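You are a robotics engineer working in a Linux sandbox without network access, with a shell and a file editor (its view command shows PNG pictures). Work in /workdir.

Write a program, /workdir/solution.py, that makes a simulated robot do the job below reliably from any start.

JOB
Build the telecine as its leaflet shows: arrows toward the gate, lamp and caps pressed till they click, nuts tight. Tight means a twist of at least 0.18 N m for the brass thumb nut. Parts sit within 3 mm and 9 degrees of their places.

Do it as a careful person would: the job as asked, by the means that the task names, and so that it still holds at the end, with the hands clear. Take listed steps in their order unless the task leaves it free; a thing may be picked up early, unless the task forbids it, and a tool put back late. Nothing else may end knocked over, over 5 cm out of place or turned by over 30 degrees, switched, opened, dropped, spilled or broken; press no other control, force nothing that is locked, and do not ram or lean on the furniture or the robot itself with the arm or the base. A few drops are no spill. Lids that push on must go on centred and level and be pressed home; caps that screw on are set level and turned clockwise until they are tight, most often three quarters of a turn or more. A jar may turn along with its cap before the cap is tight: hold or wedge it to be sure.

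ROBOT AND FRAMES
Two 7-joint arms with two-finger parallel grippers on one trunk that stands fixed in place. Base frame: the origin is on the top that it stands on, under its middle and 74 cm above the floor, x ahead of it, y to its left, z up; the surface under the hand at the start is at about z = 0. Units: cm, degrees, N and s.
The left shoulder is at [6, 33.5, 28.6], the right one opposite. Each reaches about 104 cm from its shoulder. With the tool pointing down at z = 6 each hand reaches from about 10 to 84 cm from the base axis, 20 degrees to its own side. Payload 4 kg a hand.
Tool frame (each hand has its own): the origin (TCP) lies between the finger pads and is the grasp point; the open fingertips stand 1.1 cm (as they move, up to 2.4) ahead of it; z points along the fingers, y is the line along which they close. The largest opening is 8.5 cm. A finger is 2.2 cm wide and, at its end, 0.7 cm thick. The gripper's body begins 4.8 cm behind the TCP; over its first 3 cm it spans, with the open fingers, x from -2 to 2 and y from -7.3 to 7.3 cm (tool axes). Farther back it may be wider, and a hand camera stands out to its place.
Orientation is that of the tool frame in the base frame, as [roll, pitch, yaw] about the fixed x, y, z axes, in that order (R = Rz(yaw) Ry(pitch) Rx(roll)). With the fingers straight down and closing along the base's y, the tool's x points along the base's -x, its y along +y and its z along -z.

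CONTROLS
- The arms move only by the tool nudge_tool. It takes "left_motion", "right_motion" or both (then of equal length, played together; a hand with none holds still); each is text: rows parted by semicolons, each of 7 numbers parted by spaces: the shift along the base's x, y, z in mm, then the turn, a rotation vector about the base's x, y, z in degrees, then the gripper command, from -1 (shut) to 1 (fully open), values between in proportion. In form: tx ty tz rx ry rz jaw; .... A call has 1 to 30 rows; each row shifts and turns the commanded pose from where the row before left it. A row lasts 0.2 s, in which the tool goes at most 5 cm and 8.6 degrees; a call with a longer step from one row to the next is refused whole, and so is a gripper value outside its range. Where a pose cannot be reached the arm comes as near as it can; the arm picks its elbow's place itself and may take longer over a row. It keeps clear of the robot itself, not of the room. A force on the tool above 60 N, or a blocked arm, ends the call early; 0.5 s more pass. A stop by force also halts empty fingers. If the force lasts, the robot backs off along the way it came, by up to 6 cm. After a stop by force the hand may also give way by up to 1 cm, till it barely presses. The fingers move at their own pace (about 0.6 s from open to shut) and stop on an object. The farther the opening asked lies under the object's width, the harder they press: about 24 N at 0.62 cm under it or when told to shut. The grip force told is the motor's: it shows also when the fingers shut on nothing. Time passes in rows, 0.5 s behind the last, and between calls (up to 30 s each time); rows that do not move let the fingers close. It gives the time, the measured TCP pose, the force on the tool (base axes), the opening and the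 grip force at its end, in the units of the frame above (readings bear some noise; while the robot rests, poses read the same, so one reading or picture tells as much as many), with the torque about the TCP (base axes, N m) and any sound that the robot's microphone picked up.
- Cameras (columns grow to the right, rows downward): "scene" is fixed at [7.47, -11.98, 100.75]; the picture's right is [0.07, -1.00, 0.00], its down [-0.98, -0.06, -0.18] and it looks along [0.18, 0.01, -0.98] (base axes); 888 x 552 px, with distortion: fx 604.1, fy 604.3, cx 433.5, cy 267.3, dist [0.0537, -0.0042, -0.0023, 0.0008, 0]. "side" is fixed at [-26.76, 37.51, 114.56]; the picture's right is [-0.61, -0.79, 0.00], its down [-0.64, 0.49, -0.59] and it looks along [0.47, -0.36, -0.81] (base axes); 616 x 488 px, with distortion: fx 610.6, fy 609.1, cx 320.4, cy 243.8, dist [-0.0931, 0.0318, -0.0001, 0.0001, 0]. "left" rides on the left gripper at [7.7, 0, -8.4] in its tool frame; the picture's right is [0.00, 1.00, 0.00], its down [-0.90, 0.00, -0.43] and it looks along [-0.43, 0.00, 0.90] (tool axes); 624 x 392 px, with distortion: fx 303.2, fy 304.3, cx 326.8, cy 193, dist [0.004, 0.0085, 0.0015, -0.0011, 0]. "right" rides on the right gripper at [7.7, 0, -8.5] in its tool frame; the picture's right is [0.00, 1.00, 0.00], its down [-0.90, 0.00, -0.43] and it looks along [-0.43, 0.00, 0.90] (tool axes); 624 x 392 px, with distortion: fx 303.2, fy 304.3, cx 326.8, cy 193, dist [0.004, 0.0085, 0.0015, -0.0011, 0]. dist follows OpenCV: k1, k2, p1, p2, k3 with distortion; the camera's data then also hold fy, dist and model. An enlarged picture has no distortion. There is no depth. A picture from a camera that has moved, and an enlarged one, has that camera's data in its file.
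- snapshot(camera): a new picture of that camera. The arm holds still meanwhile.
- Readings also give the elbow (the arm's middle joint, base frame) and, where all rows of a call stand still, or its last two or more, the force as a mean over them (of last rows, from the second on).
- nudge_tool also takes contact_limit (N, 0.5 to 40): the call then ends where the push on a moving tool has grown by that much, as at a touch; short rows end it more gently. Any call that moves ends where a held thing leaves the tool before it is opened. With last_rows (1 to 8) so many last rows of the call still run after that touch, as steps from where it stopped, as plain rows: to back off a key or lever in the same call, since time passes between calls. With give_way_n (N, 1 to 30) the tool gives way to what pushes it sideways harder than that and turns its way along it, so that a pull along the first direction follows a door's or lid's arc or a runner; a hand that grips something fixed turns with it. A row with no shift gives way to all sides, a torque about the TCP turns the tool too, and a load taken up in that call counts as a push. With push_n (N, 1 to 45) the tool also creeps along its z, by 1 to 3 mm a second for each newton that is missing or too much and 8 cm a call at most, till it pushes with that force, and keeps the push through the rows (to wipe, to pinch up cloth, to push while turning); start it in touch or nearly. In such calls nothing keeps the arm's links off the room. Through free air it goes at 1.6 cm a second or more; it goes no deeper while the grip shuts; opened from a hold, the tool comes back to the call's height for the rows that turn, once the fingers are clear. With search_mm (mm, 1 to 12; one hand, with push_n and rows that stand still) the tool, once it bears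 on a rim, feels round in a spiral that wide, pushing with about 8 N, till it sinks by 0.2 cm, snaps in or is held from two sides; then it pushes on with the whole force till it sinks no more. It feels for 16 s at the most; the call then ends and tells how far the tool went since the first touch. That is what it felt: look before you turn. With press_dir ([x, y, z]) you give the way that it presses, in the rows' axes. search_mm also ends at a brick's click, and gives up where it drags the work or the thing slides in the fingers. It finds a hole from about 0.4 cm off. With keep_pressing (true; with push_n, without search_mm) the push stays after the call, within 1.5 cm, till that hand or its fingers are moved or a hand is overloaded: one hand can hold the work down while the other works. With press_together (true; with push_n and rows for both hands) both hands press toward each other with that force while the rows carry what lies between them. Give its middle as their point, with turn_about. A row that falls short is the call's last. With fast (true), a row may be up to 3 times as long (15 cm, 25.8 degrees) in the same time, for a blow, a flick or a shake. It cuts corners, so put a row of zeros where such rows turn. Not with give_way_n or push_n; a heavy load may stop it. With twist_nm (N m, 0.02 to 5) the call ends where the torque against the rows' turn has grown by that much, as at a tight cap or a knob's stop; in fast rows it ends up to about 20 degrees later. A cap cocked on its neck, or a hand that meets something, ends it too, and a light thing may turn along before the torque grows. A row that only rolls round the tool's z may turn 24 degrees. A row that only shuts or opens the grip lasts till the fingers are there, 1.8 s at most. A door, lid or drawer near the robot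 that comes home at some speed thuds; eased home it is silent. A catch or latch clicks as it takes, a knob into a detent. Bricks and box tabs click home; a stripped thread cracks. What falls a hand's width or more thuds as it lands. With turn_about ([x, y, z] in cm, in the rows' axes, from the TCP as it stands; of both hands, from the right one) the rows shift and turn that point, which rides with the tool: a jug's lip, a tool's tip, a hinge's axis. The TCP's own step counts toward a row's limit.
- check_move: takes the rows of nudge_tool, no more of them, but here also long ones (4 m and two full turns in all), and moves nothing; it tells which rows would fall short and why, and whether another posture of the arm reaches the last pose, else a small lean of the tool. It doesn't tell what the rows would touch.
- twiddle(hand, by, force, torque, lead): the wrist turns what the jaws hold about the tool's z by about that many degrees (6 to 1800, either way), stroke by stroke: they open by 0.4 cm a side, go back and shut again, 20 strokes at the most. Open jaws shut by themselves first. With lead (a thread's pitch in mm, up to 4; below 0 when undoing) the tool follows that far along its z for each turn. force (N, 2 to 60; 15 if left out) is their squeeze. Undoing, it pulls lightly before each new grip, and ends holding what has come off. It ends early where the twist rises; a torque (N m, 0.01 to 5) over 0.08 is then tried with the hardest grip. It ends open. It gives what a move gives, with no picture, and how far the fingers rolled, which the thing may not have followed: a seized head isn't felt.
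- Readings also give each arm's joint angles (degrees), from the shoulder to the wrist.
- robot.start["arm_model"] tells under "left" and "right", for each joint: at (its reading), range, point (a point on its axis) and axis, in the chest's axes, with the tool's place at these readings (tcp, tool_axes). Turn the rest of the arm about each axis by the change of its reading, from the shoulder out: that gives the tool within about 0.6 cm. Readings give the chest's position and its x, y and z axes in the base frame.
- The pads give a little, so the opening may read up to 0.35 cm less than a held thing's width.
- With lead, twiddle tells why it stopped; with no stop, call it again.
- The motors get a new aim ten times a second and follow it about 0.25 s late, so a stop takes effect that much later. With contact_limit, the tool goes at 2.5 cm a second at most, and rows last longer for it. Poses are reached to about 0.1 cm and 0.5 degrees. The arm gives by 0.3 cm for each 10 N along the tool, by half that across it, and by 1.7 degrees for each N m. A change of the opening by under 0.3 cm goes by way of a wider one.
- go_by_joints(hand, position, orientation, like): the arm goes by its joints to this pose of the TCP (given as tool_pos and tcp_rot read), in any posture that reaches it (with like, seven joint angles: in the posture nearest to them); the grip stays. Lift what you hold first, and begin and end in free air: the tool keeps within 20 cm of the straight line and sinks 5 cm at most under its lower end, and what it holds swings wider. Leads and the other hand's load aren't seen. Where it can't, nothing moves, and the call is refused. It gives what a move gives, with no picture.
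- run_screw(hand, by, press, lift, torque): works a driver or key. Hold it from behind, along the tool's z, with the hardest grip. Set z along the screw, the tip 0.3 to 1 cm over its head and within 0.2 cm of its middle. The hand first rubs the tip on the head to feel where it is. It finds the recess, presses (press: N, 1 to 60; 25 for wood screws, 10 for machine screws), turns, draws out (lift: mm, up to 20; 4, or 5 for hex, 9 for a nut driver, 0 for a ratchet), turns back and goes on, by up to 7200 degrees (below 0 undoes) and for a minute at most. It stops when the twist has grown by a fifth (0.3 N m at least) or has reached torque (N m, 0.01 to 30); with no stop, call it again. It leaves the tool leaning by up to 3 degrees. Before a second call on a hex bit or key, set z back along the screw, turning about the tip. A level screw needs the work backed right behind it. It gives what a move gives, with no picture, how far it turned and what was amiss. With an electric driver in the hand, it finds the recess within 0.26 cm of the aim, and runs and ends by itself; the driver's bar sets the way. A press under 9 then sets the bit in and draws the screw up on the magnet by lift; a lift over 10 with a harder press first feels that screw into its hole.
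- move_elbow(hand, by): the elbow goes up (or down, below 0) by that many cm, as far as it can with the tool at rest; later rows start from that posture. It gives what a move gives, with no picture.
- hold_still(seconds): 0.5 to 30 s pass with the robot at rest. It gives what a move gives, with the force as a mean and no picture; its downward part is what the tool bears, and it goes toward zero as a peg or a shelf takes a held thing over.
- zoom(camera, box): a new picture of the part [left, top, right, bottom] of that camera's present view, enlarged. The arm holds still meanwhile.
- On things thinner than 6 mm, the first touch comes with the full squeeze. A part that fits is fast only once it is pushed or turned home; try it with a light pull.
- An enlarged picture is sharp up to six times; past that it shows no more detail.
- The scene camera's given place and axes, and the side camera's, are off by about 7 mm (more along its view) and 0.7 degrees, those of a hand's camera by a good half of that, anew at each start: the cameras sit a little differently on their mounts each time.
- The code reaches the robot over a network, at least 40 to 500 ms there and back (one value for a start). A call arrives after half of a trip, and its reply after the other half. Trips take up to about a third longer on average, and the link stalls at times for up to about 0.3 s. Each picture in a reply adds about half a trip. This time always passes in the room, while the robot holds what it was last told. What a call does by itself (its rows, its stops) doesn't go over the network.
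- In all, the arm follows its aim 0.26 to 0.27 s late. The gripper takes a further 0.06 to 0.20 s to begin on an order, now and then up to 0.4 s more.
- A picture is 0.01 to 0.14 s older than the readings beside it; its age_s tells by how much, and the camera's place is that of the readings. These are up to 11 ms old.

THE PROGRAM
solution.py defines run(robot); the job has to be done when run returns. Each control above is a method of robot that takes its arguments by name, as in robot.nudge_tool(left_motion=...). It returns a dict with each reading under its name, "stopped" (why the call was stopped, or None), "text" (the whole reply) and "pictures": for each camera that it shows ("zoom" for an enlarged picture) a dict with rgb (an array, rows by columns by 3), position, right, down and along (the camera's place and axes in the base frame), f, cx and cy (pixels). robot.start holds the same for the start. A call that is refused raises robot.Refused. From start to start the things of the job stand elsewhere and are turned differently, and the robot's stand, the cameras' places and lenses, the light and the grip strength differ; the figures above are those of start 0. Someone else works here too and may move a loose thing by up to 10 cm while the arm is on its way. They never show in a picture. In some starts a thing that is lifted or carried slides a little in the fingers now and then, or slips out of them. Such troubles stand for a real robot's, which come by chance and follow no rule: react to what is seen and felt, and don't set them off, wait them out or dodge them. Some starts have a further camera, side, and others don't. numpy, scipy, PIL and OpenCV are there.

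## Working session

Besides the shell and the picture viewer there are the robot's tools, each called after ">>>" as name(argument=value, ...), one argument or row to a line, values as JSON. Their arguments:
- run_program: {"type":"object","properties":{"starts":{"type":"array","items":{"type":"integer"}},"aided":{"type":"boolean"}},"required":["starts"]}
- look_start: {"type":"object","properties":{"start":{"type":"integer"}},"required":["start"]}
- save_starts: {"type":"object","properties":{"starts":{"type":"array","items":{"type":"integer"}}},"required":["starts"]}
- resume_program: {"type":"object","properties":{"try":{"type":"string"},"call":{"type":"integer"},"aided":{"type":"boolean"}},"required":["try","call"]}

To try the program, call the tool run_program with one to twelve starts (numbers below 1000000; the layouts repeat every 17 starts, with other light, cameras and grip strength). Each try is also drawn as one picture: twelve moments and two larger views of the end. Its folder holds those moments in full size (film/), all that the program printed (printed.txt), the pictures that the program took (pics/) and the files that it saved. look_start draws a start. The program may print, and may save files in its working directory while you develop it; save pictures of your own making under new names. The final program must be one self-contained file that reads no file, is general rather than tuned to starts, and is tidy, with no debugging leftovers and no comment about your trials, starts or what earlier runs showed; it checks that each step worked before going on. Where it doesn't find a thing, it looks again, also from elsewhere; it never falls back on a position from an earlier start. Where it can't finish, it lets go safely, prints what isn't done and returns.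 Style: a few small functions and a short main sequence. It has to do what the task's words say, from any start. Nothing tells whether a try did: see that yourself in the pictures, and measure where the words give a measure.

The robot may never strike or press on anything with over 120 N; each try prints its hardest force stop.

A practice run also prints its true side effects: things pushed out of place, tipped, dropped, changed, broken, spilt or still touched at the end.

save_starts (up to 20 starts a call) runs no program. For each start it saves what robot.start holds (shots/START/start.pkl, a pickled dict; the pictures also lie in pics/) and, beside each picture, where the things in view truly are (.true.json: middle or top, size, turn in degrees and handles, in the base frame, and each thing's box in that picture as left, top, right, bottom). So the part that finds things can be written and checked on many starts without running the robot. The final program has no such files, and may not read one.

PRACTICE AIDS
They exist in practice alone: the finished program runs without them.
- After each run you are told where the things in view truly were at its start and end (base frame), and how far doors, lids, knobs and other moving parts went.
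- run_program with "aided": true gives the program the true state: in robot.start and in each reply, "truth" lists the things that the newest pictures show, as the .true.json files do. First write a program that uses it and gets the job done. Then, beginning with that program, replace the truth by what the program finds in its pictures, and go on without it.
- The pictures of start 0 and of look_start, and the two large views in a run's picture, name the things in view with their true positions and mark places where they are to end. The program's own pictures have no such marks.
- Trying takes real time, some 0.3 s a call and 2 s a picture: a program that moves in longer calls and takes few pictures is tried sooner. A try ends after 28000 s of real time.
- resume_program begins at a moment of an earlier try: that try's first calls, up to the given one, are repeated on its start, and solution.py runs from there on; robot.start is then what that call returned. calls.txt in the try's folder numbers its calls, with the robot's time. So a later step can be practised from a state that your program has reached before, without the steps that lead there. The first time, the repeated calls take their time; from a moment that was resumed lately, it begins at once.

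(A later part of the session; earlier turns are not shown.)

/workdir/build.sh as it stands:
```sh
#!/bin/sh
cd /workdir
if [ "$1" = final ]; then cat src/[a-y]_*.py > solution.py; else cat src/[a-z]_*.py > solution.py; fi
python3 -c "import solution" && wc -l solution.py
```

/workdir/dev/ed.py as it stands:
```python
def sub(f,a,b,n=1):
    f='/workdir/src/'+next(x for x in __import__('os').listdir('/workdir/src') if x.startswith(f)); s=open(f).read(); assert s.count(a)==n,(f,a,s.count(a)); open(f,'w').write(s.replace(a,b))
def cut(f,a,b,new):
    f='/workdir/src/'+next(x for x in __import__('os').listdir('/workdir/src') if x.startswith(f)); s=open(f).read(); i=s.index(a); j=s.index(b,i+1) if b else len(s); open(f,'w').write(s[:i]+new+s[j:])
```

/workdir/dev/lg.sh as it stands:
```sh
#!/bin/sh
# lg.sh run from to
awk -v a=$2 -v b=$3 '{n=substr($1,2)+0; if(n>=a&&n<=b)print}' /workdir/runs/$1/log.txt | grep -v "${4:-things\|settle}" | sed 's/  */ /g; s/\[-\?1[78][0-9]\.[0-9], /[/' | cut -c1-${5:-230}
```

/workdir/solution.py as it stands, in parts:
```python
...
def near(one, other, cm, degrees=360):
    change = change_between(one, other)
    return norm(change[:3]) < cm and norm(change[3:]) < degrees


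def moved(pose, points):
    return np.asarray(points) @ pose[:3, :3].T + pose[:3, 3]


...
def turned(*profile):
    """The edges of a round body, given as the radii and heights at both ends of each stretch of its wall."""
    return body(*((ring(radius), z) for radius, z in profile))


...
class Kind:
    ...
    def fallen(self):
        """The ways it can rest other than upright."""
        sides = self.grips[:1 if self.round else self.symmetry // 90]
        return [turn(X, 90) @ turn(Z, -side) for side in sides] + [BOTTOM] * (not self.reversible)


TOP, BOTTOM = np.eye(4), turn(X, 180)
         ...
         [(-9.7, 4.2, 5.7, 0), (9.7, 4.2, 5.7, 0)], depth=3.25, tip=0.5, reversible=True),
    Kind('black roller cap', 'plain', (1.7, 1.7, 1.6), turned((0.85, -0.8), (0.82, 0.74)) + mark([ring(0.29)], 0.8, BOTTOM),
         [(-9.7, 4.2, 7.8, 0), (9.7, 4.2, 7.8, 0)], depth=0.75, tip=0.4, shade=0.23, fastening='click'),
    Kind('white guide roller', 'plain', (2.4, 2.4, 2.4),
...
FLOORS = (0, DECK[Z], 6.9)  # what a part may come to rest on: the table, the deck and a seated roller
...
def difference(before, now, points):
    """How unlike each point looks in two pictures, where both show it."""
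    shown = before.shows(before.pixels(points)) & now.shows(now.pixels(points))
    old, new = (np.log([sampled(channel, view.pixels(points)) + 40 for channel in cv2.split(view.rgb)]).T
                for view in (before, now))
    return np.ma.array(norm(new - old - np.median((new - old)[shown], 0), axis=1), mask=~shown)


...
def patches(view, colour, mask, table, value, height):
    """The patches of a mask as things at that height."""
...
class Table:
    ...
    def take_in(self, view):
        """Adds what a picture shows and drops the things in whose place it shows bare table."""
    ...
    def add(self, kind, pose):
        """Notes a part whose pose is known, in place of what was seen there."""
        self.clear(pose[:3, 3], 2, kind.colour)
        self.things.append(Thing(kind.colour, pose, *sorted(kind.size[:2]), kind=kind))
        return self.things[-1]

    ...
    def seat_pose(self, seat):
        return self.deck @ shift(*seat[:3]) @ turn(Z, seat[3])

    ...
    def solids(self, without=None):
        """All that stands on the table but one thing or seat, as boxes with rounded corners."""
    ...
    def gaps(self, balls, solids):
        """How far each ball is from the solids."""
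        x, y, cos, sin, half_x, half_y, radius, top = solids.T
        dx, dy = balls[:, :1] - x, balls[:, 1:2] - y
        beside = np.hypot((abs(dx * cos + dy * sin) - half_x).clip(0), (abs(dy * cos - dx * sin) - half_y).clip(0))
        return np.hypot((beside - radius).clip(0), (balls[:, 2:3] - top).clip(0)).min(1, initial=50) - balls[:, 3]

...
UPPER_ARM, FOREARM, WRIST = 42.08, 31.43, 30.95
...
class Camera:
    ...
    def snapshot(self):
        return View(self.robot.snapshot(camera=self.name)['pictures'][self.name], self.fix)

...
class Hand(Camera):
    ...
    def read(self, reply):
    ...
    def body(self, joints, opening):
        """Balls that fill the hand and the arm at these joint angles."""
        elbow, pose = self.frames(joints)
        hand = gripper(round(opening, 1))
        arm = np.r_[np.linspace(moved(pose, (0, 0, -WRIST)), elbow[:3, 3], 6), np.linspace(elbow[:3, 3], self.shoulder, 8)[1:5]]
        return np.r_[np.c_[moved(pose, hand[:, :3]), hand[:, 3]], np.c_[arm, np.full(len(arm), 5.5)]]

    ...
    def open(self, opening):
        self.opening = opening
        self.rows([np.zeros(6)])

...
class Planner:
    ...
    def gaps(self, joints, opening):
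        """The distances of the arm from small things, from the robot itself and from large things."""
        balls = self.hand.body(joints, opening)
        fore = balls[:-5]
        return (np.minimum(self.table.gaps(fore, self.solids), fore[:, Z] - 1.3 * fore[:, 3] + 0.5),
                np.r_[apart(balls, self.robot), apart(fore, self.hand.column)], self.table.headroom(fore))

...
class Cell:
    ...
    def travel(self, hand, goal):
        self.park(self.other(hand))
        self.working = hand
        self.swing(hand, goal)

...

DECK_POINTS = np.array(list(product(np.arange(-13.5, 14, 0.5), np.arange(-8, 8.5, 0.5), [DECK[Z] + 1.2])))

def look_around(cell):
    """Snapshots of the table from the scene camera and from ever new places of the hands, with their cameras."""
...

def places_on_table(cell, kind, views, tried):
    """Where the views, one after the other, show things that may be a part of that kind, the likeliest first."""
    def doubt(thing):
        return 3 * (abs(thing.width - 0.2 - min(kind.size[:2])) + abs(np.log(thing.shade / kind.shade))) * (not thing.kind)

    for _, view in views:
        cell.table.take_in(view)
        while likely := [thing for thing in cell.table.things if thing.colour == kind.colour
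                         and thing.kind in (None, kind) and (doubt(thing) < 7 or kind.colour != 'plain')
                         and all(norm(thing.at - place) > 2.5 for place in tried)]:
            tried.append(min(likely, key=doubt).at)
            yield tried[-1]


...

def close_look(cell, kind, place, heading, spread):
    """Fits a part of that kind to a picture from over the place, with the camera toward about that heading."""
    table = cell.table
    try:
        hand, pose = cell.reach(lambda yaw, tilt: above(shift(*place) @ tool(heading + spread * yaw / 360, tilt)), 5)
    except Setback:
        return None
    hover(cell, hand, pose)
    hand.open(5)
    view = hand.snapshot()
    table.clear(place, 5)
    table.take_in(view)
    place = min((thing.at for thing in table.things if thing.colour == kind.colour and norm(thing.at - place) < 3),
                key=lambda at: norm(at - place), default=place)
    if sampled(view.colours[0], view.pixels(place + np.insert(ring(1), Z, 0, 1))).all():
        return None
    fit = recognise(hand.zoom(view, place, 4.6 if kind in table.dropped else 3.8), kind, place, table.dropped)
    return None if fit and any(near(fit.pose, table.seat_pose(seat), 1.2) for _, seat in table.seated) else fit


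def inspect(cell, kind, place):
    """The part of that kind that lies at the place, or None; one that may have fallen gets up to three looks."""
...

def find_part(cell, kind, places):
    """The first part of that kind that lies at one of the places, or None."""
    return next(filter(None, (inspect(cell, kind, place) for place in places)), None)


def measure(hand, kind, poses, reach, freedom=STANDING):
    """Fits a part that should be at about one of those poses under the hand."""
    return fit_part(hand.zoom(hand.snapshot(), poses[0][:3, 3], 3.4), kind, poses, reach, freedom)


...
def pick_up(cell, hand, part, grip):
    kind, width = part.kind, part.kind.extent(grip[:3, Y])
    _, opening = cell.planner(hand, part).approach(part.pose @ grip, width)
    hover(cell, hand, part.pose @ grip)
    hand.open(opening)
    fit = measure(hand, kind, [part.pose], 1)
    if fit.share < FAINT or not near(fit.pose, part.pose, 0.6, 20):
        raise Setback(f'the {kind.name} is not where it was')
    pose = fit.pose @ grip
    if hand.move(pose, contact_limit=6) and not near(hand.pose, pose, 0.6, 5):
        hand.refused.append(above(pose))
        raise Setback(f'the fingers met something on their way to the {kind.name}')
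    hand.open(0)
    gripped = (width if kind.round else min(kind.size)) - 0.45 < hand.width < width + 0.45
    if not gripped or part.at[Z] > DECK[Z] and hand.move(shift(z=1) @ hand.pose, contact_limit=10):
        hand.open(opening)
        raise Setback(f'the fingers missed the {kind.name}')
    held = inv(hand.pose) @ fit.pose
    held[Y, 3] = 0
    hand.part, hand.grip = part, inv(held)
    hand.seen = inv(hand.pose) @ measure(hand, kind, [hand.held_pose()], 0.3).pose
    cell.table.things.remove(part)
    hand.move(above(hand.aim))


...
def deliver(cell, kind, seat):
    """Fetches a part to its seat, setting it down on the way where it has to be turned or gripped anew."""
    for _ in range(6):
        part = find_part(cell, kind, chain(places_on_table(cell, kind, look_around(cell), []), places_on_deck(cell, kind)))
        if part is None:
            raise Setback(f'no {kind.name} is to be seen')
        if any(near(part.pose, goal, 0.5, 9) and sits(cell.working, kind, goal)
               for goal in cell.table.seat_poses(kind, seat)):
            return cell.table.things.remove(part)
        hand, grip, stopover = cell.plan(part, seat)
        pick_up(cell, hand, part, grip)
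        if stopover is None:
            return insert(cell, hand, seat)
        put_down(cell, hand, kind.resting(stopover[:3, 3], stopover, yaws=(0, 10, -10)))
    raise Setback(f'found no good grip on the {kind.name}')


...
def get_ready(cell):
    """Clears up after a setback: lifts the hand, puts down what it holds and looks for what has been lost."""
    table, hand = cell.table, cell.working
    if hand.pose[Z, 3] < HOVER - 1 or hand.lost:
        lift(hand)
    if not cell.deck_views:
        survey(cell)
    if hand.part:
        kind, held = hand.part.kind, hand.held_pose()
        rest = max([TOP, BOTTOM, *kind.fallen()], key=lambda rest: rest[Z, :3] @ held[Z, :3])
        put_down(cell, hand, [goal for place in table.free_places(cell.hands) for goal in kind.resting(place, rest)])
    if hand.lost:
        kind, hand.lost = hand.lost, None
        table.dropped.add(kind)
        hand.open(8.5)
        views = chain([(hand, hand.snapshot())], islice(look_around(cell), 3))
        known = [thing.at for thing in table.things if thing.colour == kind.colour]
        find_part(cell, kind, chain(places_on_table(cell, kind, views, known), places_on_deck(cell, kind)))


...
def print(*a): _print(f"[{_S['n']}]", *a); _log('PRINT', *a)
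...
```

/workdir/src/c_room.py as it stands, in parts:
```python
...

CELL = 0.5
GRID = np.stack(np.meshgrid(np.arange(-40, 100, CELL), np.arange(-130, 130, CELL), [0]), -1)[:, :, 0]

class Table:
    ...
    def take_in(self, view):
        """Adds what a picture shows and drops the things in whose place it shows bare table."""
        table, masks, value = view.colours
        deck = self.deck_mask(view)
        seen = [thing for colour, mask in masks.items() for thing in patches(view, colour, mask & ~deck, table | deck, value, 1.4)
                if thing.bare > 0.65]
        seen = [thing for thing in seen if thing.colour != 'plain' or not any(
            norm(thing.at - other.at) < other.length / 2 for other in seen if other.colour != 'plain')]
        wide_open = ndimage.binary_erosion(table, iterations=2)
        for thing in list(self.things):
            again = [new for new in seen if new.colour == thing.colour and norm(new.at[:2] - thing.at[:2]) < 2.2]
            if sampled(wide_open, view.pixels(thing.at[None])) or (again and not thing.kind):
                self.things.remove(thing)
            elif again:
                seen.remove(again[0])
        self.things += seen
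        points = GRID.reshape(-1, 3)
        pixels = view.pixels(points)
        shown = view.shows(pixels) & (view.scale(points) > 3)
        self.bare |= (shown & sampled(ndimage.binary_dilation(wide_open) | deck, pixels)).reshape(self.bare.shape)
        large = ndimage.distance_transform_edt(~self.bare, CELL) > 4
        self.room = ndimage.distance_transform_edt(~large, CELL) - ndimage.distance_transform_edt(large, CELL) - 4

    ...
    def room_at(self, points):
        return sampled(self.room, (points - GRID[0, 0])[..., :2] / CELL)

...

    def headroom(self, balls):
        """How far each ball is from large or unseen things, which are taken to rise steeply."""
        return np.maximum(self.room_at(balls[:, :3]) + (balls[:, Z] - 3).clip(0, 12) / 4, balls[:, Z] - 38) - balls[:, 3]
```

```bash
cd /workdir && sh dev/lg.sh 020_start128 575 690 "things\|settle\|  deck\|identify" 210; for s in 121:153 126:269 127:589 128:193 131:69 122:417; do r=${s%:*}; n=${s#*:}; echo == $s; sh dev/lg.sh 020_start$r $((n-9)) $((n+22)) | grep "SEEN\|PRINT\|pick_up/open" | cut -c1-200; done
```

```text
[576 1023] SEEN black roller cap [ 36.35 -20.1 1.4 ] -> [ 36.43 -20.3 0.8 ] y7.4 t0.0 [0. 0. 1.] 7.7 0.93 TRUE ([36.4, -20.3, 0.8], -166.0, 0)
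[576 1023] PLAN black roller cap right [ 36.43 -20.3 2.79] y127.4 t0.0 -> None
[577 1026] . r swing/swing [36.41, -20.28, 14.97] [0.2, 127.2] F [0.6, -0.5, 0.2] w 5.08 0.0 q[ 24. 16. 1. 121. -0. 43. 105.]
[579 1027] . r pick_up/open [36.41, -20.29, 14.98] [0.2, 127.2] F [1.0, -1.5, 0.7] w 2.76 0.1 
[581 1027] fit pick_up black roller cap 7.6 0.93 [ 36.42 -20.3 0.8 ] y7.5 t0.0 up [0. 0. 1.] d [-0. -0. 0. 0. 0. 0.14]
[582 1033] . r pick_up/move [36.26, -20.32, 2.74] [0.2, 127.2] F [0.7, -0.9, 0.8] w 2.76 0.0 
[583 1034] . r pick_up/open [36.26, -20.33, 2.75] [0.2, 127.7] F [-0.3, -0.1, 0.0] w 1.69 36.6 
[585 1034] fit pick_up black roller cap 7.2 0.88 [ 36.29 -20.38 0.8 ] y-0.4 t0.0 up [ 0. -0. 1.] d [-0.02 0.01 0. -0. -0. -7.9 ]
[586 1036] . r pick_up/move [36.35, -20.17, 15.05] [0.2, 127.7] F [0.5, 0.6, -0.6] w 1.69 36.6 
[587 1038] . r swing/swing [23.94, -9.69, 14.99] [-0.1, 157.5] F [-0.6, -0.6, -0.1] w 1.33 31.4 q[ 50. 12. -2. 127. 0. 41. 105.]
[591 1038] fit check_grip black roller cap -8.0 0.22 [23.98 -9.72 12.39] y29.4 t-0.2 up [-0. 0. 1.] d [-0. -0. -0.65 0. 0. 0. ]
[591 1038] PRINT Setback: the black roller cap has shifted in the fingers.
[592 1041] . r swing/swing [34.91, 0.55, 15.0] [0.0, 150.0] F [-0.4, 0.2, -0.3] w 1.33 31.5 q[ 49. 28. -0. 101. 0. 51. 101.]
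[594 1047] . r put_down/move [34.91, 0.52, 3.46] [0.0, 150.1] F [0.3, -0.2, 0.3] w 1.33 31.1 
[595 1050] . r put_down/push [34.92, 0.53, 2.31] [0.0, 150.1] F [-0.2, -0.2, 4.4] w 1.33 30.8 
[596 1051] . r let_go/open [34.97, 0.59, 2.4] [0.0, 150.1] F [0.0, 0.2, 4.2] w 2.07 0.1 
[597 1052] . r lift/move [35.08, 0.5, 4.69] [0.0, 150.1] F [0.8, 0.9, -0.2] w 2.1 0.1 
[598 1054] . r lift/move [35.11, 0.67, 14.87] [0.0, 150.1] F [0.2, 0.3, -0.6] w 2.1 0.1 
[600 1055] . r swing/swing [35.0, 0.48, 14.96] [0.0, 150.1] F [0.5, -0.7, 0.6] w 2.1 0.1 q[ 49. 28. -0. 101. 0. 51. 101.]
[602 1056] . r close_look/open [35.0, 0.48, 14.96] [0.0, 150.1] F [0.0, 0.4, -0.7] w 5.01 0.0 
[604 1056] fit best_of black roller cap 5.4 0.92 [34.89 0.53 0.85] y151.0 t0.0 up [0. 1. 0.] d [ 0.2 -0.12 0. 0. 0. 150.99]
[604 1056] fit best_of black roller cap -4.9 0.53 [34.49 0.72 0.8 ] y-1.3 t0.0 up [ 0. 0. -1.] d [-0.2 0.07 0. 0. 0. -1.29]
[604 1056] fit best_of steel sprocket -inf 0.00 [34.69 0.9 1.5 ] y67.8 t-15.0 up [-0.3 1. 0. ] d [-0. 0.24 0. -0. -0. 67.77]
[604 1056] fit best_of white guide roller -inf 0.00 [34.77 0.35 1.2 ] y59.2 t0.0 up [0. 1. 0.] d [ 0.08 -0.31 -0. -0. 0. 59.19]
[604 1056] SEEN black roller cap [34.69 0.66 1.4 ] -> [34.52 0.71 0.8 ] y-5.8 t0.0 [0. 0. 1.] 0.5 0.68 TRUE ([34.9, 0.5, 0.8], 151.0, 90)
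[604 1056] PLAN black roller cap right [34.52 0.71 2.79] y144.2 t0.0 -> None
[605 1059] . r swing/swing [34.48, 0.73, 15.0] [0.0, 144.4] F [0.3, 0.6, 0.3] w 5.01 0.1 q[ 49. 28. -1. 101. 1. 51. 94.]
[607 1060] . r pick_up/open [34.58, 0.69, 15.0] [0.0, 144.5] F [0.3, 0.2, -0.2] w 2.8 0.1 
[609 1060] fit pick_up black roller cap 1.0 0.62 [34.46 0.73 0.8 ] y-5.2 t0.0 up [0. 0. 1.] d [-0.06 0.02 0. 0. 0. 0.53]
[610 1066] . r pick_up/move [34.38, 0.62, 2.8] [0.0, 145.0] F [-0.6, -0.5, -0.3] w 2.8 0.0 
[611 1067] . r pick_up/open [34.38, 0.62, 2.81] [0.0, 145.0] F [0.9, 0.6, 0.7] w 1.61 36.8 
[613 1067] fit pick_up black roller cap 0.6 0.62 [34.55 0.49 0.8 ] y-16.5 t-0.0 up [-0. 0. 1.] d [ 0.17 -0.12 -0. 0. 0. -11.28]
[614 1069] . r pick_up/move [34.43, 0.76, 15.13] [0.0, 144.9] F [0.2, -0.1, -0.5] w 1.61 36.7 
[615 1071] . r swing/swing [24.12, -9.67, 14.98] [0.0, 142.4] F [0.5, 0.2, 0.6] w 1.61 36.5 q[ 50. 12. -2. 127. 1. 41. 90.]
[619 1071] fit check_grip black roller cap 0.7 0.66 [24.29 -9.8 13.01] y-19.1 t0.1 up [0. 0. 1.] d [ 0. -0. 0.04 0. 0. 0. ]
[620 1074] . r insert/move [24.11, -9.73, 11.68] [0.0, 142.4] F [-0.1, 0.9, 0.2] w 1.61 36.6 
[622 1074] fit check_grip black roller cap 1.1 0.66 [24.28 -9.86 9.66] y-19.1 t0.0 up [0. 0. 1.] d [ 0. 0. -0.01 0. 0. 0. ]
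[623 1075] . r insert/move [24.09, -9.74, 11.01] [0.0, 142.4] F [-0.4, 0.5, 1.2] w 1.61 37.0 
[627 1080] . r push_in/push [24.27, -9.73, 10.36] [0.3, 142.3] F [3.1, -2.8, 5.3] w 1.61 37.1 
[628 1084] . r push_in/push [24.71, -10.06, 9.68] [-0.4, 142.3] F [0.7, 0.2, 0.9] w 1.61 36.9 q[ 48. 20. -3. 131. 1. 29. 91.] the right tool went since the first touch: [0.43, -0.32, -0.66] stopped in row 4 (ri
[629 1086] . r push_in/push [24.76, -10.07, 9.66] [-0.4, 142.3] F [0.1, -1.1, 5.4] w 1.61 37.1 
[630 1087] . r let_go/open [24.76, -10.07, 9.66] [-0.5, 142.3] F [-0.4, 0.3, 1.1] w 2.42 0.0 
[631 1088] . r lift/move [24.73, -10.07, 11.92] [-0.5, 142.3] F [-0.5, 0.4, 0.2] w 2.42 0.1 
[632 1089] . r lift/move [24.79, -10.04, 14.68] [-0.5, 142.2] F [-0.6, 0.8, -0.3] w 2.42 0.0 
[634 1089] fit sits black roller cap 0.7 0.63 [24.46 -9.79 7.8 ] y-8.9 t0.0 up [0. 0. 1.] d [ 0.33 -0.06 0. 0. 0. -1.02]
[634 1089] fit sits black roller cap 0.6 0.64 [24.47 -9.76 8.6 ] y-7.8 t0.0 up [0. 0. 1.] d [ 0.33 -0.03 -0. 0. 0. 0.15]
[635 1091] . r swing/swing [24.16, -9.67, 15.01] [0.0, 134.8] F [-0.8, 0.4, 0.6] w 2.42 0.1 q[ 49. 12. -3. 127. 1. 41. 82.]
[637 1092] . r press_home/open [24.13, -9.71, 15.0] [0.0, 134.8] F [0.1, -0.1, -0.8] w 0.0 28.0 
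[638 1094] . r press_home/move [24.28, -9.71, 11.81] [0.0, 134.8] F [0.2, -0.2, 0.7] w 0.0 27.2 
[639 1097] . r press_home/push [24.31, -9.7, 10.91] [0.3, 134.8] F [-1.6, -1.9, 14.6] w 0.0 26.8 
[640 1100] . r press_home/push [24.32, -9.7, 10.87] [0.7, 134.8] F [-3.3, -4.5, 35.1] w 0.0 26.6 
[641 1100] . r press_home/move [24.36, -9.79, 13.74] [0.1, 134.8] F [0.4, 0.6, -0.5] w 0.0 27.9 
[642 1102] . r press_home/open [24.33, -9.76, 13.74] [0.1, 134.8] F [0.2, 0.2, 0.6] w 5.04 0.1 
[642 1102] PRINT Setback: the black roller cap is not fast.
[643 1102] . r lift/move [24.38, -9.83, 13.66] [-0.7, 134.9] F [-0.1, 0.1, 0.0] w 5.04 0.0 
[644 1103] . r lift/move [24.34, -9.83, 13.72] [-0.6, 134.9] F [0.3, -0.6, -0.3] w 5.04 0.0 
[645 1104] . r get_ready/open [24.35, -9.83, 13.72] [-0.6, 134.9] F [0.4, 0.4, 0.7] w 8.53 0.2 
[648 1115] . r swing/swing [35.03, -46.53, 44.99] [0.1, -115.0] F [-0.3, 0.6, 0.3] w 8.53 0.1 q[-13. 1. 13. 79. -0. 99. -89.]
[651 1120] . r swing/swing [21.7, 9.51, 15.01] [-0.1, -14.9] F [0.3, -0.2, -0.1] w 8.53 0.0 q[ 69. 29. -0. 99. 0. 52. -85.]
[653 1121] . r close_look/open [21.71, 9.53, 15.0] [-0.1, -15.0] F [-0.5, -0.1, 1.0] w 5.03 0.0 
[655 1121] fit best_of black roller cap 4.3 0.78 [21.8 9.52 7.75] y74.7 t0.0 up [0. 1. 0.] d [ 0.06 -0. 0. -0. 0. 74.69]
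[655 1121] fit best_of black roller cap 0.3 0.58 [21.77 9.55 7.7 ] y8.9 t0.0 up [ 0. 0. -1.] d [ 0.03 0.03 -0. 0. 0. 8.88]
[655 1121] fit fit_leaning black roller cap 8.7 0.95 [21.96 9.51 8.17] y131.2 t1.4 up [ 0. -0. 1.] d [ 0.06 0.03 0.23 5.33 0.3 -45.09]
[655 1121] SEEN black roller cap [21.74 9.52 7.8 ] -> [21.77 9.57 7.7 ] y9.3 t0.0 [0. 0. 1.] 8.7 0.95 TRUE ([21.7, 9.5, 7.8], -63.0, 0)
[656 1128] . r swing/swing [21.75, 9.5, 14.97] [0.0, 45.0] F [0.9, 0.5, -0.3] w 5.03 0.0 q[ 69. 29. -1. 99. 1. 52. -25.]
[658 1129] . r close_look/open [21.75, 9.5, 14.97] [0.0, 45.0] F [1.0, 0.5, -0.3] w 5.03 0.1 
[660 1129] fit best_of black roller cap 4.6 0.77 [21.79 9.67 7.75] y137.0 t0.0 up [0. 1. 0.] d [ 0.05 0.15 0. 0. -0. 137. ]
[660 1129] fit best_of black roller cap -0.1 0.57 [21.75 9.58 7.7 ] y7.2 t0.0 up [ 0. 0. -1.] d [ 0.01 0.07 -0. 0. 0. 7.23]
[660 1129] fit fit_leaning black roller cap 8.3 0.94 [21.92 9.76 8.23] y-141.4 t-0.7 up [-0. -0. 1.] d [ 0.05 0.02 0.22 -0.7 7.19 -150.65]
[660 1129] SEEN black roller cap [21.74 9.52 7.8 ] -> [21.76 9.56 7.7 ] y-0.5 t0.0 [0. 0. 1.] 7.9 0.92 TRUE ([21.7, 9.5, 7.8], -63.0, 0)
[661 1139] . r swing/swing [21.77, 9.55, 14.98] [-0.1, -77.3] F [0.1, -0.6, 0.4] w 5.03 0.0 q[ 71. 29. 2. 99. -1. 52. -146.]
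[663 1140] . r close_look/open [21.77, 9.54, 14.97] [-0.1, -77.3] F [-0.1, 0.1, 0.3] w 5.03 0.1 
[665 1140] fit best_of black roller cap 4.3 0.77 [21.79 9.45 7.75] y9.7 t0.0 up [0. 1. 0.] d [ 0.05 -0.07 0. 0. 0. 9.66]
[665 1140] fit best_of black roller cap -0.2 0.58 [21.75 9.5 7.7 ] y14.8 t0.0 up [ 0. 0. -1.] d [ 0.01 -0.02 -0. 0. 0. 14.8 ]
[665 1140] fit fit_leaning black roller cap 8.4 0.94 [21.73 9.49 7.8 ] y-75.7 t2.8 up [ 0. -0.1 1. ] d [-0.04 0.13 -0.23 7.91 5.9 99.95]
[665 1140] SEEN black roller cap [21.74 9.52 7.8 ] -> [21.77 9.53 7.7 ] y-1.1 t0.0 [0. 0. 1.] 8.1 0.95 TRUE ([21.7, 9.5, 7.8], -63.0, 0)
[666 1145] . r swing/swing [24.16, -9.77, 15.02] [0.0, -60.2] F [0.7, -0.5, -0.8] w 5.03 0.1 q[ 52. 12. 0. 127. 0. 40. -112.]
[668 1146] . r close_look/open [24.17, -9.74, 15.01] [0.0, -60.2] F [0.3, -0.5, -1.1] w 5.03 0.0 
[670 1146] fit best_of black roller cap 7.9 0.91 [ 25.13 -10.36 7.75] y142.5 t0.0 up [0. 1. 0.] d [ 0.99 -0.63 0. -0. -0. 142.5 ]
[670 1146] fit best_of black roller cap -0.7 0.58 [ 24.45 -10.34 7.7 ] y-2.8 t0.0 up [ 0. 0. -1.] d [ 0.31 -0.61 -0. 0. 0. -2.84]
[670 1146] fit fit_leaning black roller cap 4.3 0.75 [ 25.16 -10.33 7.98] y-122.8 t28.5 up [0.5 0.9 0.1] d [-0.02 -0.01 -0.01 1.15 3.52 -3.35]
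[670 1146] SEEN black roller cap [24.14 -9.73 7.8 ] -> [ 25.13 -10.36 7.75] y142.5 t0.0 [0. 1. 0.] 7.9 0.91 TRUE ([25.1, -10.4, 7.7], 143.0, 90)
[672 1150] . r swing/swing [25.17, -10.37, 14.98] [0.0, -60.1] F [0.2, 0.1, -0.3] w 5.03 0.0 q[ 50. 12. 1. 127. -0. 41. -110.]
[674 1150] . r close_look/open [25.16, -10.38, 15.0] [0.0, -60.2] F [-0.1, 0.3, -0.3] w 5.03 0.1 
[676 1150] fit best_of black roller cap 7.9 0.92 [ 25.13 -10.4 7.75] y142.5 t0.0 up [0. 1. 0.] d [ 0.01 -0.03 0. -0. -0. 142.47]
[676 1150] fit best_of black roller cap -2.3 0.54 [ 24.44 -10.43 7.7 ] y7.2 t0.0 up [ 0. 0. -1.] d [-0.68 -0.07 -0. 0. 0. 7.25]
[676 1150] fit fit_leaning black roller cap 6.5 0.84 [ 25.18 -10.51 8.03] y-122.1 t38.5 up [0.6 0.8 0.1] d [ -0.13 0.03 -0.09 54.71 -37.8 -7.42]
[676 1150] SEEN black roller cap [ 25.13 -10.36 7.75] -> [ 25.13 -10.4 7.75] y142.5 t0.0 [0. 1. 0.] 7.9 0.92 TRUE ([25.1, -10.4, 7.7], 143.0, 90)
[676 1150] PLAN black roller cap right [26.2 -9.01 9.77] y52.5 t-30.0 -> [ 36.5 -11.5 0.8] y15.0 t0.0
[677 1174] . r swing/swing [27.12, -7.75, 14.99] [30.0, 52.4] F [-0.1, -0.5, 0.6] w 5.03 0.1 q[50. 36. -1. 95. 1. 79. 1.]
[679 1176] . r pick_up/open [27.12, -7.75, 14.98] [30.0, 52.4] F [0.5, 0.3, 0.5] w 2.83 0.1 
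[681 1176] fit pick_up black roller cap 8.2 0.94 [ 25.12 -10.35 7.75] y143.1 t0.0 up [0. 1. 0.] d [-0.01 0.04 0. 0. -0. 0.68]
[682 1179] . r pick_up/move [26.18, -9.05, 9.79] [30.1, 52.9] F [0.5, -0.5, 0.0] w 2.83 0.1 
[683 1180] . r pick_up/open [26.21, -9.06, 9.81] [30.1, 53.2] F [0.6, -0.1, -0.3] w 1.69 36.4 
[684 1181] . r pick_up/move [26.21, -9.23, 10.87] [30.1, 53.2] F [0.0, 0.6, -1.1] w 1.69 36.7 
[686 1181] fit pick_up black roller cap -2.7 0.45 [ 24.81 -11.01 7.75] y143.8 t-0.0 up [-0. 1. 0.] d [-0.47 -0.54 0. -0. -0. 0.67]
[687 1183] . r pick_up/move [27.01, -8.15, 15.05] [30.1, 53.2] F [0.7, 0.4, -1.2] w 1.69 37.3 
[688 1193] . r swing/swing [33.94, -2.12, 14.99] [-60.0, -74.8] F [0.2, 0.4, 0.2] w 1.65 37.4 q[ 71. 59. 3. 70. 30. 103. -151.]
[690 1199] . r put_down/move [35.53, -8.49, 2.93] [-60.0, -74.8] F [-0.3, 1.0, -1.0] w 1.65 37.2 
== 121:153
[145 396] SEEN brass thumb nut [39.4 11.62 1.4 ] -> [39.39 11.79 0.7 ] y7.4 t0.0 [0. 0. 1.] 13.3 0.96 TRUE ([39.4, 11.8, 0.7], -66.0, 0)
[148 401] . r pick_up/open [39.4, 11.77, 14.99] [0.0, -67.7] F [-0.8, 0.0, -0.2] w 3.66 0.0 
[152 409] . r pick_up/open [39.41, 11.79, 2.67] [0.0, -65.2] F [-0.5, 0.8, 0.8] w 0.0 23.2 
[153 410] . r pick_up/open [39.41, 11.79, 2.67] [0.0, -65.2] F [0.9, 0.0, 1.2] w 3.58 0.0 
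[153 410] PRINT Setback: the fingers missed the brass thumb nut.
[161 417] SEEN brass thumb nut [44.73 8.84 1.4 ] -> [44.79 8.98 0.7 ] y6.7 t0.0 [0. 0. 1.] 13.2 0.96 TRUE ([44.8, 9.0, 0.7], -69.0, 0)
[164 425] . r pick_up/open [44.78, 8.95, 15.02] [0.1, -8.5] F [-0.2, 0.2, -0.4] w 3.59 0.0 
[168 433] . r pick_up/open [44.76, 8.92, 2.76] [0.1, -7.4] F [-0.3, -0.8, -0.4] w 2.52 32.0 
== 126:269
[261 778] SEEN green lens block [ 29.4 -29.54 1.4 ] -> [ 29.53 -29.71 1.6 ] y-37.5 t0.0 [0. 0. 1.] 22.5 0.97 TRUE ([29.5, -29.7, 1.6], -37.0, 0)
[264 786] . r pick_up/open [30.42, -28.56, 14.93] [10.1, 52.4] F [-0.2, 0.8, 0.4] w 3.71 0.1 
[268 794] . r pick_up/open [29.52, -29.31, 3.76] [10.1, 52.9] F [-0.5, -0.4, 0.3] w 0.02 16.8 
[269 795] . r pick_up/open [29.52, -29.31, 3.76] [10.1, 52.9] F [0.2, -0.1, 0.5] w 3.69 0.0 
[269 795] PRINT Setback: the fingers missed the green lens block.
[277 801] SEEN green lens block [ 22.16 -35.12 1.4 ] -> [ 22.43 -35.15 1.6 ] y-38.9 t0.0 [0. 0. 1.] 32.3 0.98 TRUE ([22.4, -35.1, 1.6], -39.0, 0)
[282 820] . l pick_up/open [21.58, -33.99, 15.0] [-10.1, -53.9] F [0.5, -0.2, 0.3] w 4.34 0.1 
[286 828] . l pick_up/open [22.3, -35.05, 3.51] [-10.1, -54.3] F [-0.7, 0.1, -0.3] w 2.62 23.1 
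== 127:589
[581 1194] SEEN black roller cap [43.32 0.07 1.4 ] -> [43.16 -0.11 0.8 ] y6.9 t0.0 [0. 0. 1.] 7.6 0.95 TRUE ([43.0, -0.1, 0.8], -135.0, 0)
[584 1198] . l pick_up/open [43.14, -0.09, 14.96] [-0.1, 51.7] F [0.5, 1.0, 0.6] w 2.74 0.0 
[588 1206] . l pick_up/open [43.14, -0.04, 2.81] [-0.1, 51.7] F [-0.6, 0.6, 0.0] w 0.0 16.3 
[589 1207] . l pick_up/open [43.14, -0.04, 2.81] [-0.1, 51.7] F [-0.6, -0.2, -0.1] w 2.78 0.0 
[589 1207] PRINT Setback: the fingers missed the black roller cap.
[597 1213] SEEN black roller cap [43.77 6.49 1.4 ] -> [43.66 6.27 0.8 ] y-1.3 t0.0 [0. 0. 1.] 6.6 0.89 TRUE ([43.5, 6.3, 0.8], -141.0, 0)
[600 1216] . l pick_up/open [43.66, 6.33, 15.03] [-0.2, 58.8] F [-0.1, 0.1, 0.1] w 2.81 0.0 
[604 1224] . l pick_up/open [43.62, 6.1, 2.73] [-0.1, 56.8] F [0.2, 0.2, -0.1] w 1.64 19.9 
== 128:193
[185 405] SEEN brass thumb nut [39.21 17.07 1.4 ] -> [39.11 17.19 0.7 ] y0.5 t0.0 [0. 0. 1.] 13.0 0.96 TRUE ([39.1, 17.2, 0.7], -75.0, 0)
[188 409] . r pick_up/open [39.12, 17.24, 15.0] [0.2, -29.7] F [0.2, 0.1, 0.4] w 3.63 0.1 
[192 416] . r pick_up/open [39.02, 17.11, 2.69] [0.2, -29.2] F [-0.5, -0.4, -0.7] w 0.0 27.5 
[193 418] . r pick_up/open [39.02, 17.11, 2.68] [0.2, -29.2] F [0.0, 0.2, 0.7] w 3.6 0.0 
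[193 418] PRINT Setback: the fingers missed the brass thumb nut.
== 131:69
[61 73] SEEN steel sprocket [ 41.31 -43.45 1.4 ] -> [ 41.29 -43.5 1.2 ] y62.1 t0.0 [0. 0. 1.] 16.0 0.92 TRUE ([41.3, -43.5, 1.2], -118.0, 0)
[64 79] . r pick_up/open [41.74, -44.92, 15.01] [10.0, -73.0] F [-0.8, -0.2, 0.2] w 4.11 0.1 
[68 86] . r pick_up/open [41.29, -43.77, 3.1] [10.0, -73.0] F [-0.8, -0.3, -0.6] w 0.03 20.4 
[69 88] . r pick_up/open [41.37, -43.8, 3.09] [10.0, -73.0] F [0.5, 0.2, 0.0] w 4.17 0.1 
[69 88] PRINT Setback: the fingers missed the steel sprocket.
[81 96] SEEN steel sprocket [ 36.69 -46.25 1.4 ] -> [ 36.72 -46.3 1.2 ] y56.2 t0.0 [0. 0. 1.] 15.8 0.91 TRUE ([36.7, -46.3, 1.2], -124.0, 0)
[84 100] . r pick_up/open [37.02, -47.81, 14.98] [10.0, -79.1] F [0.2, 0.5, -0.1] w 4.15 0.0 
[88 108] . r pick_up/open [36.71, -46.54, 2.74] [10.0, -79.1] F [-0.4, 1.1, -0.3] w 3.06 35.8 
== 122:417
[409 928] SEEN orange cleaning roller [ 17.61 -21.21 1.4 ] -> [ 17.61 -21.19 1.2 ] y9.8 t0.0 [0. 0. 1.] 29.3 0.94 TRUE ([17.5, -21.1, 1.2], -5.0, 0)
[412 932] . l pick_up/open [17.6, -21.15, 14.97] [0.2, 10.0] F [0.2, -0.3, 0.5] w 4.96 0.0 
[416 939] . l pick_up/open [17.66, -21.17, 2.76] [0.2, 9.0] F [0.0, -0.1, -0.3] w 0.01 30.2 
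[417 940] . l pick_up/open [17.66, -21.17, 2.75] [0.2, 9.0] F [0.3, 0.5, 0.4] w 4.89 0.1 
[417 940] PRINT Setback: the fingers missed the orange cleaning roller.
[430 956] SEEN orange cleaning roller [ 24.51 -43.73 1.4 ] -> [ 24.48 -43.77 1.2 ] y-1.1 t0.0 [0. 0. 1.] 33.3 0.99 TRUE ([24.5, -43.8, 1.2], 43.0, 0)
[433 966] . r pick_up/open [25.83, -43.01, 14.99] [10.0, 29.0] F [-0.4, 0.0, 0.4] w 4.98 0.0 
[437 973] . r pick_up/open [24.66, -43.61, 2.96] [10.0, 28.5] F [0.5, 0.4, 0.0] w 3.79 41.6 
```

```bash
cd /workdir && cat > dev/tmp.py <<'E'
exec(open('/workdir/dev/ed.py').read())
sub('f',"""    hand.open(0)
    gripped = (""","""    hand.open(0)
    held = inv(hand.pose) @ fit.pose
    held[Y, 3] = 0
    gripped = (""")
sub('f',"""    held = inv(hand.pose) @ fit.pose
    held[Y, 3] = 0
    hand.part, hand.grip""","""    hand.part, hand.grip""")
sub('f',"""        rest = max([TOP, BOTTOM, *kind.fallen()], key=lambda rest: rest[Z, :3] @ held[Z, :3])
""","""        rest = max([TOP, BOTTOM, *kind.fallen()], key=lambda rest: rest[Z, :3] @ held[Z, :3])
        table.dropped.add(kind)
""")
cut('f',"def places_on_table(","def close_look(",'''def places_on_table(table, kind, views, tried):
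    """Where the views, one after the other, show things that may be a part of that kind, the likeliest first."""
    def doubt(thing):
        return 0 if thing.kind else abs(thing.width - 0.2 - min(kind.size[:2])) + abs(np.log(thing.shade / kind.shade))

    def likely(thing):
        return (thing.colour == kind.colour and thing.kind in (None, kind) and near(thing.pose, table.deck, WORKPLACE)
                and (kind.colour != 'plain' or doubt(thing) < 2.35)
                and all(norm(thing.at - place) > 2.5 for place in tried))

    for _, view in views:
        table.take_in(view)
        while things := list(filter(likely, table.things)):
            tried.append(min(things, key=doubt).at)
            yield tried[-1]


def places_on_deck(cell, kind):
    """The roller tops where such a part is due, then the places on the bare deck that have changed the most."""
    table, points, differences = cell.table, moved(cell.table.deck, DECK_POINTS), []
    for seat in kind.seats:
        if seat[Z] > max(FLOORS) and (kind, seat) not in table.seated:
            yield table.seat_pose(seat)[:3, 3]
    for hand, pose, before in cell.deck_views:
        cell.travel(hand, pose)
        differences.append(difference(before, hand.snapshot(), points))
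    change = np.ma.median(np.ma.array(differences), 0).filled(0).clip(0, 0.6)
    change *= table.gaps(np.c_[points, 0 * change], table.solids()) > 0.3
    blur = np.exp(-cdist(points, points, 'sqeuclidean'))
    for _ in range(4):
        place = points[np.argmax(blur @ change)]
        change[norm(points - place, axis=1) < 3] = 0
        yield place


''')
cut('f',"def find_part(","def measure(",'''def find_part(cell, kind, views, known=()):
    """A part of that kind on the table, other than at the known places, or else on the deck; None if there is none."""
    places = chain(places_on_table(cell.table, kind, views, list(known)), places_on_deck(cell, kind))
    return next(filter(None, (inspect(cell, kind, place) for place in places)), None)


''')
sub('f',"find_part(cell, kind, chain(places_on_table(cell, kind, look_around(cell), []), places_on_deck(cell, kind)))","find_part(cell, kind, look_around(cell))")
sub('f',"""        known = [thing.at for thing in table.things if thing.colour == kind.colour]
        find_part(cell, kind, chain(places_on_table(cell, kind, views, known), places_on_deck(cell, kind)))
""","""        find_part(cell, kind, views, [thing.at for thing in table.things if thing.colour == kind.colour])
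""")
sub('f',"DECK_POINTS = np","WORKPLACE = 70.0    # how far from the deck its parts are looked for\nDECK_POINTS = np")
E
python3 dev/tmp.py && ./build.sh final && awk 'length>120{print FILENAME": "FNR": "length}' src/[a-y]_*.py; python3 -m pyflakes solution.py; python3 -m pycodestyle --max-line-length=120 solution.py | head; grep -n "places_on\|find_part" dev/x_*.py
```

```text
1437 solution.py
src/a_models.py: 198: 124
src/c_room.py: 34: 130
src/c_room.py: 121: 121
src/d_hand.py: 107: 128
dev/x_drop.py:25:                part = find_part(cell, kind, seat)
python3.13: No module named pyflakes
python3.13: No module named pycodestyle
```

```bash
cd /workdir && cat > dev/tmp.py <<'E'
exec(open('/workdir/dev/ed.py').read())
sub('a',"(1.7, 1.7, 1.6), turned((0.85","(1.7, 1.7, 1.6),\n         turned((0.85")
sub('c',"""        seen = [thing for colour, mask in masks.items() for thing in patches(view, colour, mask & ~deck, table | deck, value, 1.4)
                if thing.bare > 0.65]""","""        seen = [thing for colour, mask in masks.items()
                for thing in patches(view, colour, mask & ~deck, table | deck, value, 1.4) if thing.bare > 0.65]""")
cut('c',"    def headroom(self, balls):","",'''    def headroom(self, balls):
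        """How far each ball is from large or unseen things, which are taken to be tall and to recede a little."""
        beside = self.room_at(balls[:, :3]) + (balls[:, Z] - 3).clip(0, 12) / 4
        return np.maximum(beside, balls[:, Z] - TALLEST) - balls[:, 3]


''')
sub('c',"CELL = 0.5\n","TALLEST = 38.0      # the height allowed for anything on or beside the table\nCELL = 0.5\n")
sub('d',"""        arm = np.r_[np.linspace(moved(pose, (0, 0, -WRIST)), elbow[:3, 3], 6), np.linspace(elbow[:3, 3], self.shoulder, 8)[1:5]]""","""        arm = np.r_[np.linspace(moved(pose, (0, 0, -WRIST)), elbow[:3, 3], 6),
                    np.linspace(elbow[:3, 3], self.shoulder, 8)[1:5]]""")
E
tail -5 src/c_room.py; python3 dev/tmp.py && ./build.sh final && awk 'length>120{print FILENAME": "FNR": "length}' solution.py; python3 - <<'E'
import re,ast,collections
s=open('/workdir/solution.py').read(); t=ast.parse(s)
words=collections.Counter(re.findall(r'[A-Za-z_]\w*',s))
names=set()
for n in ast.walk(t):
    if isinstance(n,(ast.FunctionDef,ast.ClassDef)): names.add(n.name)
    if isinstance(n,ast.Name) and isinstance(n.ctx,ast.Store): names.add(n.id)
    if isinstance(n,ast.alias): names.add(n.asname or n.name)
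    if isinstance(n,ast.arg): names.add(n.arg)
print([n for n in names if words[n]<2])
for f in ast.walk(t):
    if isinstance(f,ast.FunctionDef):
        st={n.id for n in ast.walk(f) if isinstance(n,ast.Name) and isinstance(n.ctx,ast.Store)}|{a.arg for a in f.args.args}
        ld={n.id for n in ast.walk(f) if isinstance(n,ast.Name) and isinstance(n.ctx,ast.Load)}
        if st-ld-{'_','self'}: print(f.name,st-ld-{'_','self'})
        if f.end_lineno-f.lineno>24: print('long',f.name,f.end_lineno-f.lineno)
E
timeout 500 python3 dev/t_fall.py | cut -c1-150 | grep -v "^   " | awk '{print}' | grep "FAIL\|NOT\|>.*>.*>"
```

```text
    def headroom(self, balls):
        """How far each ball is from large or unseen things, which are taken to rise steeply."""
        return np.maximum(self.room_at(balls[:, :3]) + (balls[:, Z] - 3).clip(0, 12) / 4, balls[:, Z] - 38) - balls[:, 3]


1441 solution.py
['__post_init__', 'run']
5 orange [11.1, -29.7, 1.8] t90: err 0.2 tilt 90 (5s) FAIL
14 steel  [32.3, -12.7, 5.4] t180: err 0.1 tilt 0 (12s) FAIL
21 red fi [-1.4, -7.5, 0.7] t90: err 0.1 tilt 90 (6s) FAIL
28 green  [44.0, -11.1, 1.3] t90: err 0.1 tilt 90 (5s) FAIL
38 red fi [6.5, -0.2, 2.0] t180: err 0.1 tilt 180 (6s) FAIL
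41 steel  [25.9, -14.2, 5.7] t90: NOT RECOGNISED
45 blue l [14.2, 10.7, 1.6] t0: err 0.0 tilt 0 (8s) FAIL
```

```bash
cd /workdir && ./build.sh && df -h /workdir | tail -1 && du -sh runs
```

```text
1503 solution.py
/dev/vda        252G  6.3G   75G   8% /
4.7G	runs
```

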